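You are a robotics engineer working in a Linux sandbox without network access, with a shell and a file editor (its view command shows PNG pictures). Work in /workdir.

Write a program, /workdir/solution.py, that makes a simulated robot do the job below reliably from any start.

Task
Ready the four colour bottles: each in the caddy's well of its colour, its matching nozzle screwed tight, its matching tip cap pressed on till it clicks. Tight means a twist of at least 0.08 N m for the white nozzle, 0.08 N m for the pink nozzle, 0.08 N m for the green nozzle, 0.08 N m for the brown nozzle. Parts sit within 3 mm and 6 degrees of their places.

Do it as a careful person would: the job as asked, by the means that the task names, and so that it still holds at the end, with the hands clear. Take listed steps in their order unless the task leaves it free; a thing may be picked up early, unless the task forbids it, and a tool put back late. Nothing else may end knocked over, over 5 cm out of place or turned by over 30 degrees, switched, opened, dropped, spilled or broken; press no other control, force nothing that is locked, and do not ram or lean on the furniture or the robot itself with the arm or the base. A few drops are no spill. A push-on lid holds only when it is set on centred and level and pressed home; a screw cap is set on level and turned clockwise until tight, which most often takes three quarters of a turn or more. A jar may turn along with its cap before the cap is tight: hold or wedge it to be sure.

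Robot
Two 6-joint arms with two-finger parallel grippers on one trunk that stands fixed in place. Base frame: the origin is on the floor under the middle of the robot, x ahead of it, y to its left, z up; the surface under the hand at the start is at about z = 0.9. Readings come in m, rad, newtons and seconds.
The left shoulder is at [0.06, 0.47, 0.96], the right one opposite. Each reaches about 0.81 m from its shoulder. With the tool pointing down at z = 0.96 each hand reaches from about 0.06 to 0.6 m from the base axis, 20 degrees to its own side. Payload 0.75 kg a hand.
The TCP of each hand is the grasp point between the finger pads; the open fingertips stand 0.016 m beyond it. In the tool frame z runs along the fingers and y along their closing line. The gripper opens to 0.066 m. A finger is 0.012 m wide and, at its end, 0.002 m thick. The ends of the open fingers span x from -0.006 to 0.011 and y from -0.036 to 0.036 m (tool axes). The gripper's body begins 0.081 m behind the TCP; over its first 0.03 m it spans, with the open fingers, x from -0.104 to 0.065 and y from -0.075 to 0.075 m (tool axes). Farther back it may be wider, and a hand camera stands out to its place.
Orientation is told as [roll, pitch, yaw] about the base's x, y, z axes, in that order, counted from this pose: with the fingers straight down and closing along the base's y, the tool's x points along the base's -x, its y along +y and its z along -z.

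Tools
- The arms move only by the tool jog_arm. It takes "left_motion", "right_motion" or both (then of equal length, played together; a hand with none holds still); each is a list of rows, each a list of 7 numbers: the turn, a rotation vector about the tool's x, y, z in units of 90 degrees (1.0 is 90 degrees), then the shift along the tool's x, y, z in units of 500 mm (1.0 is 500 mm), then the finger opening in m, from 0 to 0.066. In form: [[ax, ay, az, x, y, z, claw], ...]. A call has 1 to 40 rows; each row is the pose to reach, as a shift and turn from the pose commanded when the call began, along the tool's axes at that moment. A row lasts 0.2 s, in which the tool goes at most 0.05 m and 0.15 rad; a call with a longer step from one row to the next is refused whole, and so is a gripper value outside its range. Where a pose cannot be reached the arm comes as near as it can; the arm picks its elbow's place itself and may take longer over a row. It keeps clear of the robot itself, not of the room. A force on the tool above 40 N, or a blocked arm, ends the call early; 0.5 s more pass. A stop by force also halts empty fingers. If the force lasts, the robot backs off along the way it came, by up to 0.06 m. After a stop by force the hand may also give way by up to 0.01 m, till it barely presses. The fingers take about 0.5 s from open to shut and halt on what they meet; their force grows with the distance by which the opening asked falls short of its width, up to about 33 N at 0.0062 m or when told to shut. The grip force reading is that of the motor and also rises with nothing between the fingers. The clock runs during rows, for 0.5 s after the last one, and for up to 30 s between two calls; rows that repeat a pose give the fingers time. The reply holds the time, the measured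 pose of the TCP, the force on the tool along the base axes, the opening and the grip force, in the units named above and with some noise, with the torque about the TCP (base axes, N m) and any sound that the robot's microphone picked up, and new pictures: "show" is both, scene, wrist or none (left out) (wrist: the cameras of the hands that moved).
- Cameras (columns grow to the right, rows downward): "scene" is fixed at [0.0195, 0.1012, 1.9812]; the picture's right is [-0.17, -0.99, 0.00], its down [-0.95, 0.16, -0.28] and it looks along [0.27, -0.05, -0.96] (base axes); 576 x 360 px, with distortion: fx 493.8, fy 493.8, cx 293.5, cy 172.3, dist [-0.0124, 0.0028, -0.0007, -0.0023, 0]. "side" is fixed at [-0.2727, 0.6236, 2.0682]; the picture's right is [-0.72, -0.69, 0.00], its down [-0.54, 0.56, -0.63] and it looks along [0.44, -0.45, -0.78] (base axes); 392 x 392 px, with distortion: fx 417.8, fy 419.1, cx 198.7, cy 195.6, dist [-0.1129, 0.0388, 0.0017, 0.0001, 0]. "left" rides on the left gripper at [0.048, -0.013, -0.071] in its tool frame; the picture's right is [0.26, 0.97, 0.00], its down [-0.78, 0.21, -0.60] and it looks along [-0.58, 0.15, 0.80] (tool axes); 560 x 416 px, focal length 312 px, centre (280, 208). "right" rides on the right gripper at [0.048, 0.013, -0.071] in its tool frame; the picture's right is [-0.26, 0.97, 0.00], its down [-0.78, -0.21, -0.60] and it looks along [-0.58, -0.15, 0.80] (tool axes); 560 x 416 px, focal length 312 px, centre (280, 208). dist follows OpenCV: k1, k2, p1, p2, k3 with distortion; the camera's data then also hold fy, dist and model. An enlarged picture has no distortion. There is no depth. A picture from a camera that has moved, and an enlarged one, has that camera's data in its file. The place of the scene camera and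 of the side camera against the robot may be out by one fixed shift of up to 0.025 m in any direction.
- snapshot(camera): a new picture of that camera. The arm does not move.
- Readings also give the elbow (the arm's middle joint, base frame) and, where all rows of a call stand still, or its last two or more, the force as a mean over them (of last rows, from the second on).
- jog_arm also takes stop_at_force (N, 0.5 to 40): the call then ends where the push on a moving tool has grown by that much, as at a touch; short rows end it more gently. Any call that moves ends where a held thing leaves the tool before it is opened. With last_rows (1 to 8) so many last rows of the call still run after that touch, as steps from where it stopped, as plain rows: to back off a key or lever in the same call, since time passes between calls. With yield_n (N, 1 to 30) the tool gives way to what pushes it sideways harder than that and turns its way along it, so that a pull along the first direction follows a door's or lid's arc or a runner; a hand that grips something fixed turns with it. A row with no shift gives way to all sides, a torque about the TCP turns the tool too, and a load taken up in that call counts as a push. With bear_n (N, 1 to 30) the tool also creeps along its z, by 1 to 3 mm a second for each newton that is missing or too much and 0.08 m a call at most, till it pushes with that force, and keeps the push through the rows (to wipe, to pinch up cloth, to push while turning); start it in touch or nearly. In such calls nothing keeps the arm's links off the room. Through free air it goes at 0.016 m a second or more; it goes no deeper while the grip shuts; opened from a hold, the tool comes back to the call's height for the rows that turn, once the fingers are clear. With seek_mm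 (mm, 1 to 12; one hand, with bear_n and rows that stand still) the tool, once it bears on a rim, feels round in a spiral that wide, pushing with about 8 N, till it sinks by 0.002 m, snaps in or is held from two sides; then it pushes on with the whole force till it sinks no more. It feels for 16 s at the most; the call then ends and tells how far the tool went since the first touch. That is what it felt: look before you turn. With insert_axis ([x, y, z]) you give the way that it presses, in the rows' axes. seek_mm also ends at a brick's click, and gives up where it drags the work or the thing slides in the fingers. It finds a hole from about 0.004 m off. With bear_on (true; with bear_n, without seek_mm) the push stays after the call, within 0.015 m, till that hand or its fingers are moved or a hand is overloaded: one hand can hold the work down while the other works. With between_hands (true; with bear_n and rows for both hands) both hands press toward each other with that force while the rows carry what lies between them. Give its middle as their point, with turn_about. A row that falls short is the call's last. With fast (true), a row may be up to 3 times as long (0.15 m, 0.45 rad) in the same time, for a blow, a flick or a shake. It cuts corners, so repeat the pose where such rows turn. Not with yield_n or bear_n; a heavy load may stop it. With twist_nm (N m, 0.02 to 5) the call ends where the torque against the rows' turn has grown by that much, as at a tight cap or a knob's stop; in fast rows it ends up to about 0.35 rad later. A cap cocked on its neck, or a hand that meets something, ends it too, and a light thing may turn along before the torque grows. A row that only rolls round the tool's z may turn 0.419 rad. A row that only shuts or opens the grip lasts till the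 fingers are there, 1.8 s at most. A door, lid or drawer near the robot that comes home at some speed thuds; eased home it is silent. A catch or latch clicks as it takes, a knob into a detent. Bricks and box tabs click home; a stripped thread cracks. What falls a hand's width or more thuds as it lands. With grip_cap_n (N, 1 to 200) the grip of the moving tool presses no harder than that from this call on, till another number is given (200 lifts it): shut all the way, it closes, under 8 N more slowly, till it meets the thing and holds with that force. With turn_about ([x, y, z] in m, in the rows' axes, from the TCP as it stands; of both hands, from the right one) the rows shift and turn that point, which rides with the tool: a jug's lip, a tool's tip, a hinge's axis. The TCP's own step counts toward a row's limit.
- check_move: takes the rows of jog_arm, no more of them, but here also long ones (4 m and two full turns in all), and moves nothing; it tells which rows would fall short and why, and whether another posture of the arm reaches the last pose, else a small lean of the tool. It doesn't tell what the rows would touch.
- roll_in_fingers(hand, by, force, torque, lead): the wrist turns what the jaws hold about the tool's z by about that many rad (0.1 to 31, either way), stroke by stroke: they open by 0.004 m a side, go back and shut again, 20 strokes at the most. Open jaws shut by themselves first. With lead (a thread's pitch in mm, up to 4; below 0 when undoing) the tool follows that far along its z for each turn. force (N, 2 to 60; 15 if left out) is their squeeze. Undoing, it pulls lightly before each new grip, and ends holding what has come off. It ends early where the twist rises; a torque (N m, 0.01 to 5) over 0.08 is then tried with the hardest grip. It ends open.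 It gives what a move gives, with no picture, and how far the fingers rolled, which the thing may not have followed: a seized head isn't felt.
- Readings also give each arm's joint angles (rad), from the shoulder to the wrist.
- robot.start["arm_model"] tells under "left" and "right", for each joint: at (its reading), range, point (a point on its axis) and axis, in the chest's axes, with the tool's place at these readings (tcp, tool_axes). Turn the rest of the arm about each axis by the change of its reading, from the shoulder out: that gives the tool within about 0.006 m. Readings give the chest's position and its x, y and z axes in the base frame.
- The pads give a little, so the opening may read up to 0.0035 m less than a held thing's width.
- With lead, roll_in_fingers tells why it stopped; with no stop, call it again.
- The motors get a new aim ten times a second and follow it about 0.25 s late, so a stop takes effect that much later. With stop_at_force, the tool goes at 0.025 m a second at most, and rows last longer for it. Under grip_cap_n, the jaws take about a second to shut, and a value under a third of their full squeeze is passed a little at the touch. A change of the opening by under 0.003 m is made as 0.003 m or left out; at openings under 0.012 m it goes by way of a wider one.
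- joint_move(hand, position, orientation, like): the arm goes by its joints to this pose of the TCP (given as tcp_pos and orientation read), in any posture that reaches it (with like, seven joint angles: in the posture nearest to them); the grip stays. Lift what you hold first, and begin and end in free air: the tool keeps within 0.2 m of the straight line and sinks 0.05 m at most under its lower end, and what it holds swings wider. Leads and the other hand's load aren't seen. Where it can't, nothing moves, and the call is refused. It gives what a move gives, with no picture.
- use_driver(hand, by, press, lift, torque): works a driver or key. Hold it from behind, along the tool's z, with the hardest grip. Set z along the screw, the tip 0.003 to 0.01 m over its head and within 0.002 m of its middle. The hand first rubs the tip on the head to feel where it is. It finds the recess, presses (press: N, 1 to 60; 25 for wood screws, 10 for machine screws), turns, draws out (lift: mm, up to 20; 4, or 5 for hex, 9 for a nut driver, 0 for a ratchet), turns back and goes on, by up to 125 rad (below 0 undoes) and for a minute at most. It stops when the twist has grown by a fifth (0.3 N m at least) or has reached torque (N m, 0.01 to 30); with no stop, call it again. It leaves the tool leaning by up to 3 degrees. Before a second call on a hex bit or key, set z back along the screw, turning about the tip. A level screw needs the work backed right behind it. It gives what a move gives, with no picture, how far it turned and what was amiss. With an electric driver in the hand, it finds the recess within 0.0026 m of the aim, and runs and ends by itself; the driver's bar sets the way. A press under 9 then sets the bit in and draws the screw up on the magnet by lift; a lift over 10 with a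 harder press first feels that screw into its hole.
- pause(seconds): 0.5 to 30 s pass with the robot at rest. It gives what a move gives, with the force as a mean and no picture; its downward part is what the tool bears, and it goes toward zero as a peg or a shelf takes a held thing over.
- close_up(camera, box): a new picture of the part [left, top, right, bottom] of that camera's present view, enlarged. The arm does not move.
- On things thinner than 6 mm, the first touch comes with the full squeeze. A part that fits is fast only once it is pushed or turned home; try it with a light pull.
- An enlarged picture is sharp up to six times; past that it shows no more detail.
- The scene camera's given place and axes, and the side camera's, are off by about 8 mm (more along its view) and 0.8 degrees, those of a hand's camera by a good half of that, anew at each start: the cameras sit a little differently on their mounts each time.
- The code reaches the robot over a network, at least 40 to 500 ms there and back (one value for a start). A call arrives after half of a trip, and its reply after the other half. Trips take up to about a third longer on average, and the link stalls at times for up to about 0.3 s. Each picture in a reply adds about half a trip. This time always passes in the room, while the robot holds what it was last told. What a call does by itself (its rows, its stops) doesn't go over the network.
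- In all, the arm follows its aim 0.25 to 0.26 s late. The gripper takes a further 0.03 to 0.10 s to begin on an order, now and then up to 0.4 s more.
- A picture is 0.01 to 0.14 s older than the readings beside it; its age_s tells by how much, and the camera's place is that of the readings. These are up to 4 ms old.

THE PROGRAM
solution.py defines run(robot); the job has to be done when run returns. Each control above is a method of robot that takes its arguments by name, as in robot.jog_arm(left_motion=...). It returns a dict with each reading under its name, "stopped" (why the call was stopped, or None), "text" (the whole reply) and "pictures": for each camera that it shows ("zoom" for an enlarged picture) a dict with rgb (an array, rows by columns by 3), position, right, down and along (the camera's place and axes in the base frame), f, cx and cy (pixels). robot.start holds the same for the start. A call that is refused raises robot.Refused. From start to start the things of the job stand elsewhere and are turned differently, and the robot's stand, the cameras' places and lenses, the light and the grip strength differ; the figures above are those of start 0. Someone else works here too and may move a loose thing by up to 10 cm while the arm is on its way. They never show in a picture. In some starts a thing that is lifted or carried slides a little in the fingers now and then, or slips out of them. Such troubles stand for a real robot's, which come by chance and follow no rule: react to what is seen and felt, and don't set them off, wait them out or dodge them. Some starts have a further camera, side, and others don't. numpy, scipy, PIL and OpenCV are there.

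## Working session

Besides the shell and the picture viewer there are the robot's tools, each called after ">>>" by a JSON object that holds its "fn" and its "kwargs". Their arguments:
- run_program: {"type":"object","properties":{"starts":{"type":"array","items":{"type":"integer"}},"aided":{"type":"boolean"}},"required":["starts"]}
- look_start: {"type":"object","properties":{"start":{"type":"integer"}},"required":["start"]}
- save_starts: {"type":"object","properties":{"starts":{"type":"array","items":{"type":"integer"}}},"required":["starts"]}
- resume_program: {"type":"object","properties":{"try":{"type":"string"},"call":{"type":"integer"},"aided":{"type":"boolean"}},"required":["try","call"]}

Start 0 reads:
t: 0.0
left_tcp_pos: [0.3964, 0.4698, 1.1206]
left_orientation: [0.002, 0.019, -0.005]
left_wrist_force: [0.3, -0.1, -0.2]
left_ft_torque: [-0.01, 0.01, 0.0]
left_gripper_width: 0.066
left_finger_force: 0.1
left_joint angles: [0.002, -0.045, 0.0, 1.422, -0.002, 1.785, -0.005]
left_elbow: [0.106, 0.4699, 1.2621]
right_tcp_pos: [0.3027, -0.2894, 1.127]
right_orientation: [-0.009, 0.015, 0.002]
right_wrist_force: [-0.3, 0.1, 0.7]
right_ft_torque: [-0.05, 0.02, 0.02]
right_gripper_width: 0.066
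right_finger_force: 0.0
right_joint angles: [0.639, -0.155, 0.0, 1.522, 0.002, 1.794, 0.637]
right_elbow: [0.07, -0.463, 1.266]
chest position: [-0.0001, -0.0, 0.9601]
chest axes: [[1.0, 0.0, 0.0], [0.0, 1.0, 0.0], [0.0, 0.0, 1.0]]
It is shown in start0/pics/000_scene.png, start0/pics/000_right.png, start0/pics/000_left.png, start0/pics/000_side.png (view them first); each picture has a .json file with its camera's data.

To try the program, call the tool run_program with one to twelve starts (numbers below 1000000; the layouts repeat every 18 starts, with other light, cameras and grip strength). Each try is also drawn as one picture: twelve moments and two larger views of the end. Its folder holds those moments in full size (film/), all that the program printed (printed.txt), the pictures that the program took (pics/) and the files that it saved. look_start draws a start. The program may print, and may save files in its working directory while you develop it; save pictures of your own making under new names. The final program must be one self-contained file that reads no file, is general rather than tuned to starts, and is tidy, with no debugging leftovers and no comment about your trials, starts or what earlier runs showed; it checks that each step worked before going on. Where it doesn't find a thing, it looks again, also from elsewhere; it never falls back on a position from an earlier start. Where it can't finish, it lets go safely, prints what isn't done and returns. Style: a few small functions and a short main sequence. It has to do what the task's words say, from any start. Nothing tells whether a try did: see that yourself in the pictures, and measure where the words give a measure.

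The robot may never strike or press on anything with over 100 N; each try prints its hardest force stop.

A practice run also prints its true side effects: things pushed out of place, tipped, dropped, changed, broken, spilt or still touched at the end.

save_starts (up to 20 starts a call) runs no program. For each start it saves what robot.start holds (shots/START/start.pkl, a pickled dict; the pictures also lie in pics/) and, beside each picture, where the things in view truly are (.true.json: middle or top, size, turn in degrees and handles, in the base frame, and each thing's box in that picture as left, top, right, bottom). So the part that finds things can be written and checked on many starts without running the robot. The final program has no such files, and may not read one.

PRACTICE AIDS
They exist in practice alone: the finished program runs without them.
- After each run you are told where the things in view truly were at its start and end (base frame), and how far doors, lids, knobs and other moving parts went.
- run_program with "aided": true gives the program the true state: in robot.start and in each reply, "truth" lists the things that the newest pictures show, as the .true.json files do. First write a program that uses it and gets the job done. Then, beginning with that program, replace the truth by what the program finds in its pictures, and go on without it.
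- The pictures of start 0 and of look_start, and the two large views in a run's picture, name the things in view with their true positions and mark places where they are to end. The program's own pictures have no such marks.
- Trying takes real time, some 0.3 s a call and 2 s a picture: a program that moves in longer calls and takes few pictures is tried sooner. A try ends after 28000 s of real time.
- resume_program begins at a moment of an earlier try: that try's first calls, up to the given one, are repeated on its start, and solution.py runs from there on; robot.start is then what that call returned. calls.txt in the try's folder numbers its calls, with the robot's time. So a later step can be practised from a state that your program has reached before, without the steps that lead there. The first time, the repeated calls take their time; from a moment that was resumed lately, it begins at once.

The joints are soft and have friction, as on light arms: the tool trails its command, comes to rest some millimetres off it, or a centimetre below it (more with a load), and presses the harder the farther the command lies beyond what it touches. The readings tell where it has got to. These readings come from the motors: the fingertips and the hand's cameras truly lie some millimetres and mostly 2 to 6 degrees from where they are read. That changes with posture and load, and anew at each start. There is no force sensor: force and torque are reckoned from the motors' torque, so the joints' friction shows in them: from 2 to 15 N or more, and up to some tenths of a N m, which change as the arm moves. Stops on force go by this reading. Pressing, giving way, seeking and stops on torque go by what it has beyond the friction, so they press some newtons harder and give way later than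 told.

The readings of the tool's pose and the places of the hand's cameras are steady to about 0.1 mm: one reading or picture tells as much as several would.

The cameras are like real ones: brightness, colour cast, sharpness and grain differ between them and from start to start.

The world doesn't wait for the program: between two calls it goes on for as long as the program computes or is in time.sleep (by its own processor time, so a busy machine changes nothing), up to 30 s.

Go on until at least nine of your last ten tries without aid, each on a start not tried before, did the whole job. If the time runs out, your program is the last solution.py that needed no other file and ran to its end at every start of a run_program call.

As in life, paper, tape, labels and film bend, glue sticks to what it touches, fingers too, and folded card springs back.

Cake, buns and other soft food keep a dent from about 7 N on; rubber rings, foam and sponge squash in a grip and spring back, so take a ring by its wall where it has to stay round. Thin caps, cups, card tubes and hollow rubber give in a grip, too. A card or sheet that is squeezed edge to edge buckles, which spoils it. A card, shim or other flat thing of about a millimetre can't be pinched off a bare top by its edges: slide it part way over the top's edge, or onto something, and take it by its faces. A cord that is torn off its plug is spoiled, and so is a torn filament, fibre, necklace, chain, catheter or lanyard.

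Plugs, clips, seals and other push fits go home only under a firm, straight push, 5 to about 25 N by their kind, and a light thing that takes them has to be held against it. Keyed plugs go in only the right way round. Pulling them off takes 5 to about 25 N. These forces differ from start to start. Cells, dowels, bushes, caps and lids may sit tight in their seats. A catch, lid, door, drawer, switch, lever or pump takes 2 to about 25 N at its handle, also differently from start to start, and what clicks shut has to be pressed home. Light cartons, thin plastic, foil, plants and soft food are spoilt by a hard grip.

```bash
cd /workdir; ls -laR . | head -50; nproc; free -g; python3 -c "import cv2, scipy, numpy; print(cv2.__version__, scipy.__version__, numpy.__version__)"; for f in start0/pics/*.json; do echo $f; cat $f; echo; done
```

```text
.:
total 16
drwxr-xr-x  4 agent agent 4096 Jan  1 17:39 .
drwxr-xr-x 22 root  root  4096 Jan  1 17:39 ..
drwxr-xr-x  2 agent agent 4096 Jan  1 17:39 pics
drwxr-xr-x  3 agent agent 4096 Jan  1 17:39 start0

./pics:
total 8
drwxr-xr-x 2 agent agent 4096 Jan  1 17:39 .
drwxr-xr-x 4 agent agent 4096 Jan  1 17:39 ..

./start0:
total 12
drwxr-xr-x 3 agent agent 4096 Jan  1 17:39 .
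drwxr-xr-x 4 agent agent 4096 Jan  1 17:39 ..
drwxr-xr-x 2 agent agent 4096 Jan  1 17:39 pics

./start0/pics:
total 1112
drwxr-xr-x 2 agent agent   4096 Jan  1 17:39 .
drwxr-xr-x 3 agent agent   4096 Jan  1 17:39 ..
-rw-r--r-- 1 agent agent    198 Jan  1  1970 000_left.json
-rw-r--r-- 1 agent agent 272811 Jan  1  1970 000_left.png
-rw-r--r-- 1 agent agent    197 Jan  1  1970 000_right.json
-rw-r--r-- 1 agent agent 288139 Jan  1  1970 000_right.png
-rw-r--r-- 1 agent agent    279 Jan  1  1970 000_scene.json
-rw-r--r-- 1 agent agent 291588 Jan  1  1970 000_scene.png
-rw-r--r-- 1 agent agent    276 Jan  1  1970 000_side.json
-rw-r--r-- 1 agent agent 251735 Jan  1  1970 000_side.png
2
               total        used        free      shared  buff/cache   available
Mem:               3           0           3           0           0           3
Swap:              0           0           0
4.12.0 1.16.1 2.3.5
start0/pics/000_left.json
{"position": [0.3493, 0.4569, 1.1928], "right": [-0.2517, 0.9678, 0.0078], "down": [0.7876, 0.2001, 0.5828], "along": [0.5624, 0.1528, -0.8126], "f": 312.4, "cx": 280.0, "cy": 208.0, "age_s": 0.114}
start0/pics/000_right.json
{"position": [0.255, -0.2766, 1.1987], "right": [0.2539, 0.9671, -0.0118], "down": [0.7852, -0.199, 0.5864], "along": [0.5648, -0.1582, -0.81], "f": 312.4, "cx": 280.0, "cy": 208.0, "age_s": 0.096}
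start0/pics/000_scene.json
{"position": [0.0195, 0.1012, 1.9812], "right": [-0.1701, -0.9854, 0.0], "down": [-0.9467, 0.1635, -0.2777], "along": [0.2736, -0.0472, -0.9607], "f": 493.8, "cx": 293.5, "cy": 172.3, "fy": 493.8, "dist": [-0.0124, 0.0028, -0.0007, -0.0023, 0], "model": "radial", "age_s": 0.102}
start0/pics/000_side.json
{"position": [-0.2727, 0.6236, 2.0682], "right": [-0.7194, -0.6946, 0.0], "down": [-0.5398, 0.559, -0.6295], "along": [0.4373, -0.4528, -0.777], "f": 417.8, "cx": 198.7, "cy": 195.6, "fy": 419.1, "dist": [-0.1129, 0.0388, 0.0017, 0.0001, 0], "model": "radial", "age_s": 0.097}
```

View /workdir/start0/pics/000_scene.png

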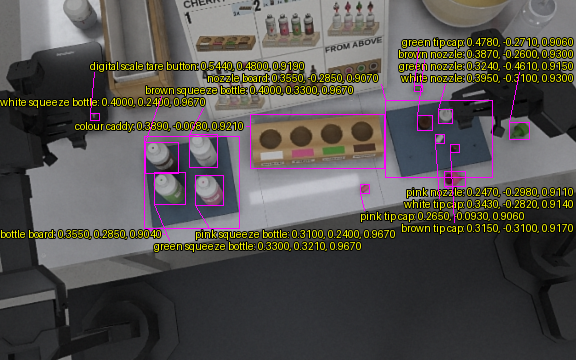

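View /workdir/start0/pics/000_right.png

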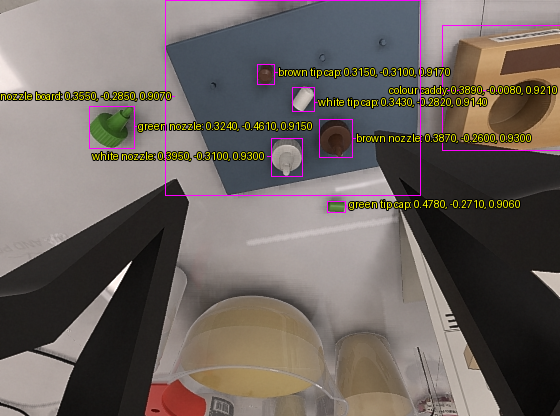

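View /workdir/start0/pics/000_left.png

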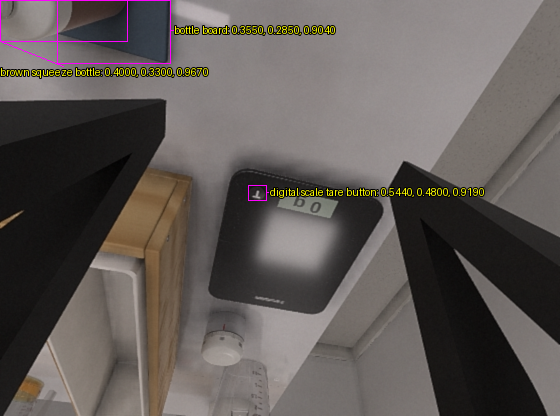

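View /workdir/start0/pics/000_side.png

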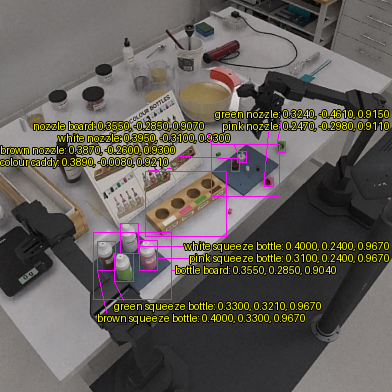

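>>> {"fn": "save_starts", "kwargs": {"starts": [0,1,2,3,4,5,6,7,8,9,10,11,12,13,14,15,16,17]}}

```text
shots/0: start.pkl, pics/000_scene.true.json, pics/000_right.true.json, pics/000_left.true.json, pics/000_side.true.json
shots/1: start.pkl, pics/000_scene.true.json, pics/000_right.true.json, pics/000_left.true.json, pics/000_side.true.json
shots/2: start.pkl, pics/000_scene.true.json, pics/000_right.true.json, pics/000_left.true.json, pics/000_side.true.json
shots/3: start.pkl, pics/000_scene.true.json, pics/000_right.true.json, pics/000_left.true.json, pics/000_side.true.json
shots/4: start.pkl, pics/000_scene.true.json, pics/000_right.true.json, pics/000_left.true.json, pics/000_side.true.json
shots/5: start.pkl, pics/000_scene.true.json, pics/000_right.true.json, pics/000_left.true.json, pics/000_side.true.json
shots/6: start.pkl, pics/000_scene.true.json, pics/000_right.true.json, pics/000_left.true.json, pics/000_side.true.json
shots/7: start.pkl, pics/000_scene.true.json, pics/000_right.true.json, pics/000_left.true.json, pics/000_side.true.json
shots/8: start.pkl, pics/000_scene.true.json, pics/000_right.true.json, pics/000_left.true.json, pics/000_side.true.json
shots/9: start.pkl, pics/000_scene.true.json, pics/000_right.true.json, pics/000_left.true.json, pics/000_side.true.json
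shots/10: start.pkl, pics/000_scene.true.json, pics/000_right.true.json, pics/000_left.true.json, pics/000_side.true.json
shots/11: start.pkl, pics/000_scene.true.json, pics/000_right.true.json, pics/000_left.true.json, pics/000_side.true.json
shots/12: start.pkl, pics/000_scene.true.json, pics/000_right.true.json, pics/000_left.true.json, pics/000_side.true.json
shots/13: start.pkl, pics/000_scene.true.json, pics/000_right.true.json, pics/000_left.true.json, pics/000_side.true.json
shots/14: start.pkl, pics/000_scene.true.json, pics/000_right.true.json, pics/000_left.true.json, pics/000_side.true.json
shots/15: start.pkl, pics/000_scene.true.json, pics/000_right.true.json, pics/000_left.true.json, pics/000_side.true.json
shots/16: start.pkl, pics/000_scene.true.json, pics/000_right.true.json, pics/000_left.true.json, pics/000_side.true.json
shots/17: start.pkl, pics/000_scene.true.json, pics/000_right.true.json, pics/000_left.true.json, pics/000_side.true.json
```

```bash
cd /workdir; ls -R shots/0; cat shots/0/pics/000_scene.true.json; echo; python3 -c "
import pickle
s=pickle.load(open('shots/0/start.pkl','rb'))
for k,v in s.items():
    if k=='pictures':
        for c,p in v.items():
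            print(c,{a:(b if a!='rgb' else b.shape) for a,b in p.items()})
    else: print(k,repr(v))
"
```

```text
shots/0:
pics
start.pkl

shots/0/pics:
000_left.json
000_left.png
000_left.true.json
000_right.json
000_right.png
000_right.true.json
000_scene.json
000_scene.png
000_scene.true.json
000_side.json
000_side.png
000_side.true.json
{"time_s": 0.0, "things": [{"name": "colour caddy", "centre": [0.389, -0.008, 0.921], "size": [0.288, 0.09, 0.042], "yaw": -96.0, "tilt": 0, "foot_top_z": [0.9, 0.942], "box": [250, 114, 384, 168]}, {"name": "white squeeze bottle", "centre": [0.4, 0.24, 0.967], "size": [0.045, 0.045, 0.119], "yaw": -100.0, "tilt": 0, "foot_top_z": [0.908, 1.027], "box": [189, 134, 217, 167]}, {"name": "pink squeeze bottle", "centre": [0.31, 0.24, 0.967], "size": [0.045, 0.045, 0.119], "yaw": -92.0, "tilt": 0, "foot_top_z": [0.908, 1.027], "box": [195, 175, 223, 205]}, {"name": "green squeeze bottle", "centre": [0.33, 0.321, 0.967], "size": [0.045, 0.045, 0.119], "yaw": -7.0, "tilt": 0, "foot_top_z": [0.908, 1.027], "box": [154, 172, 185, 204]}, {"name": "brown squeeze bottle", "centre": [0.4, 0.33, 0.967], "size": [0.045, 0.045, 0.119], "yaw": -76.0, "tilt": 0, "foot_top_z": [0.908, 1.027], "box": [145, 142, 178, 173]}, {"name": "white nozzle", "centre": [0.395, -0.31, 0.93], "size": [0.03, 0.03, 0.045], "yaw": -90.0, "tilt": 0, "foot_top_z": [0.908, 0.953], "box": [438, 109, 452, 123]}, {"name": "pink nozzle", "centre": [0.247, -0.298, 0.911], "size": [0.03, 0.03, 0.045], "yaw": -168.0, "tilt": 114, "foot_top_z": [0.883, 0.938], "box": [444, 171, 465, 186]}, {"name": "green nozzle", "centre": [0.324, -0.461, 0.915], "size": [0.03, 0.03, 0.045], "yaw": 114.0, "tilt": 90, "foot_top_z": [0.9, 0.93], "box": [509, 122, 529, 139]}, {"name": "brown nozzle",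 "centre": [0.387, -0.26, 0.93], "size": [0.03, 0.03, 0.045], "yaw": -90.0, "tilt": 0, "foot_top_z": [0.908, 0.953], "box": [417, 115, 432, 130]}, {"name": "white tip cap", "centre": [0.343, -0.282, 0.914], "size": [0.013, 0.013, 0.019], "yaw": -55.0, "tilt": 90, "foot_top_z": [0.908, 0.921], "box": [435, 134, 444, 143]}, {"name": "pink tip cap", "centre": [0.265, -0.093, 0.906], "size": [0.013, 0.013, 0.019], "yaw": 117.0, "tilt": 90, "foot_top_z": [0.9, 0.913], "box": [360, 184, 369, 193]}, {"name": "green tip cap", "centre": [0.478, -0.271, 0.906], "size": [0.013, 0.013, 0.019], "yaw": 74.0, "tilt": 90, "foot_top_z": [0.9, 0.913], "box": [414, 85, 422, 91]}, {"name": "brown tip cap", "centre": [0.315, -0.31, 0.917], "size": [0.013, 0.013, 0.019], "yaw": -90.0, "tilt": 0, "foot_top_z": [0.908, 0.927], "box": [450, 144, 459, 152]}, {"name": "nozzle board", "centre": [0.355, -0.285, 0.907], "size": [0.21, 0.16, 0.014], "yaw": -90.0, "tilt": 0, "foot_top_z": [0.9, 0.914], "box": [385, 100, 492, 177]}, {"name": "digital scale tare button", "centre": [0.544, 0.48, 0.919], "handles": [[0.544, 0.48, 0.921]], "moves": "slides", "axis": [0.0, 0.0, -1.0], "now": -0.0, "shut_open": [0.0, 0.002], "box": [90, 113, 99, 120]}, {"name": "bottle board", "centre": [0.355, 0.285, 0.904], "size": [0.19, 0.18, 0.008], "yaw": -90.0, "tilt": 0, "foot_top_z": [0.9, 0.908], "box": [144, 136, 239, 228]}]}
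stopped None
text 't: 0.0\nleft_tcp_pos: [0.3964, 0.4698, 1.1206]\nleft_orientation: [0.002, 0.019, -0.005]\nleft_wrist_force: [0.3, -0.1, -0.2]\nleft_ft_torque: [-0.01, 0.01, 0.0]\nleft_gripper_width: 0.066\nleft_finger_force: 0.1\nleft_joint angles: [0.002, -0.045, 0.0, 1.422, -0.002, 1.785, -0.005]\nleft_elbow: [0.106, 0.4699, 1.2621]\nright_tcp_pos: [0.3027, -0.2894, 1.127]\nright_orientation: [-0.009, 0.015, 0.002]\nright_wrist_force: [-0.3, 0.1, 0.7]\nright_ft_torque: [-0.05, 0.02, 0.02]\nright_gripper_width: 0.066\nright_finger_force: 0.0\nright_joint angles: [0.639, -0.155, 0.0, 1.522, 0.002, 1.794, 0.637]\nright_elbow: [0.07, -0.463, 1.266]\nchest position: [-0.0001, -0.0, 0.9601]\nchest axes: [[1.0, 0.0, 0.0], [0.0, 1.0, 0.0], [0.0, 0.0, 1.0]]'
t 0.0
left_tcp_pos [0.3964, 0.4698, 1.1206]
left_orientation [0.002, 0.019, -0.005]
left_wrist_force [0.3, -0.1, -0.2]
left_ft_torque [-0.01, 0.01, 0.0]
left_gripper_width 0.066
left_finger_force 0.1
left_joint angles [0.002, -0.045, 0.0, 1.422, -0.002, 1.785, -0.005]
left_elbow [0.106, 0.4699, 1.2621]
right_tcp_pos [0.3027, -0.2894, 1.127]
right_orientation [-0.009, 0.015, 0.002]
right_wrist_force [-0.3, 0.1, 0.7]
right_ft_torque [-0.05, 0.02, 0.02]
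right_gripper_width 0.066
right_finger_force 0.0
right_joint angles [0.639, -0.155, 0.0, 1.522, 0.002, 1.794, 0.637]
right_elbow [0.07, -0.463, 1.266]
chest position [-0.0001, -0.0, 0.9601]
chest axes [[1.0, 0.0, 0.0], [0.0, 1.0, 0.0], [0.0, 0.0, 1.0]]
scene {'position': array([0.0195, 0.1012, 1.9812]), 'right': array([-0.1701, -0.9854,  0.    ]), 'down': array([-0.9467,  0.1635, -0.2777]), 'along': array([ 0.2736, -0.0472, -0.9607]), 'f': 493.8, 'cx': 293.5, 'cy': 172.3, 'fy': 493.8, 'dist': array([-0.0124,  0.0028, -0.0007, -0.0023,  0.    ]), 'model': 'radial', 'age_s': 0.102, 'rgb': (360, 576, 3)}
right {'position': array([ 0.255 , -0.2766,  1.1987]), 'right': array([ 0.2539,  0.9671, -0.0118]), 'down': array([ 0.7852, -0.199 ,  0.5864]), 'along': array([ 0.5648, -0.1582, -0.81  ]), 'f': 312.4, 'cx': 280.0, 'cy': 208.0, 'age_s': 0.096, 'rgb': (416, 560, 3)}
left {'position': array([0.3493, 0.4569, 1.1928]), 'right': array([-0.2517,  0.9678,  0.0078]), 'down': array([0.7876, 0.2001, 0.5828]), 'along': array([ 0.5624,  0.1528, -0.8126]), 'f': 312.4, 'cx': 280.0, 'cy': 208.0, 'age_s': 0.114, 'rgb': (416, 560, 3)}
side {'position': array([-0.2727,  0.6236,  2.0682]), 'right': array([-0.7194, -0.6946,  0.    ]), 'down': array([-0.5398,  0.559 , -0.6295]), 'along': array([ 0.4373, -0.4528, -0.777 ]), 'f': 417.8, 'cx': 198.7, 'cy': 195.6, 'fy': 419.1, 'dist': array([-1.129e-01,  3.880e-02,  1.700e-03,  1.000e-04,  0.000e+00]), 'model': 'radial', 'age_s': 0.097, 'rgb': (392, 392, 3)}
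arm_model {'left': {'at': [0.00157, -0.04573, 0.0, 1.42192, -0.00157, 1.78477, -0.00471], 'range': [[-3.05433, 3.05433], [-1.81514, 1.22173], [0.0, 0.0], [0.03491, 3.10669], [-3.05433, 3.05433], [-1.8326, 2.19911], [-3.05433, 3.05433]], 'point': [[0.06, 0.47, -0.0481], [0.06, 0.47, 0.0], [0.06, 0.47, 0.0], [0.1058, 0.4699, 0.3024], [0.302, 0.4696, 0.3411], [0.4001, 0.4695, 0.3604], [0.3981, 0.4696, 0.2557]], 'axis': [[0.0, 0.0, -1.0], [0.0016, 1.0, 0.0], [0.0, 0.0, 0.0], [0.0016, 1.0, 0.0], [-0.9811, 0.0016, -0.1935], [0.0013, 1.0, 0.0016], [0.0192, -0.0016, 0.9998]], 'slides': [False, False, False, False, False, False, False], 'tcp': [0.3963, 0.4698, 0.1607], 'tool_axes': [[-0.9998, 0.0051, 0.0184], [0.0051, 1.0, 0.0015], [-0.0184, 0.0016, -0.9998]]}, 'right': {'at': [0.63897, -0.15551, 0.0, 1.5214, 0.00209, 1.79402, 0.63705], 'range': [[-3.05433, 3.05433], [-1.81514, 1.22173], [0.0, 0.0], [0.03491, 3.10669], [-3.05433, 3.05433], [-1.8326, 2.19911], [-3.05433, 3.05433]], 'point': [[0.06, -0.47, -0.048], [0.06, -0.47, 0.0], [0.06, -0.47, 0.0], [0.0699, -0.4626, 0.3056], [0.2271, -0.3459, 0.3463], [0.3057, -0.2875, 0.3667], [0.304, -0.2884, 0.2619]], 'axis': [[0.0, 0.0, 1.0], [-0.5964, 0.8027, 0.0], [0.0, 0.0, 0.0], [-0.5964, 0.8027, 0.0], [0.7859, 0.5839, 0.2035], [-0.5967, 0.8024, 0.0021], [-0.016, -0.0092, -0.9998]], 'slides': [False, False, False, False, False, False, False], 'tcp': [0.3026, -0.2893, 0.167], 'tool_axes': [[-0.9999, -0.0015, 0.0152], [-0.0016, 1.0, -0.0092], [-0.0152, -0.0092, -0.9998]]}}
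```

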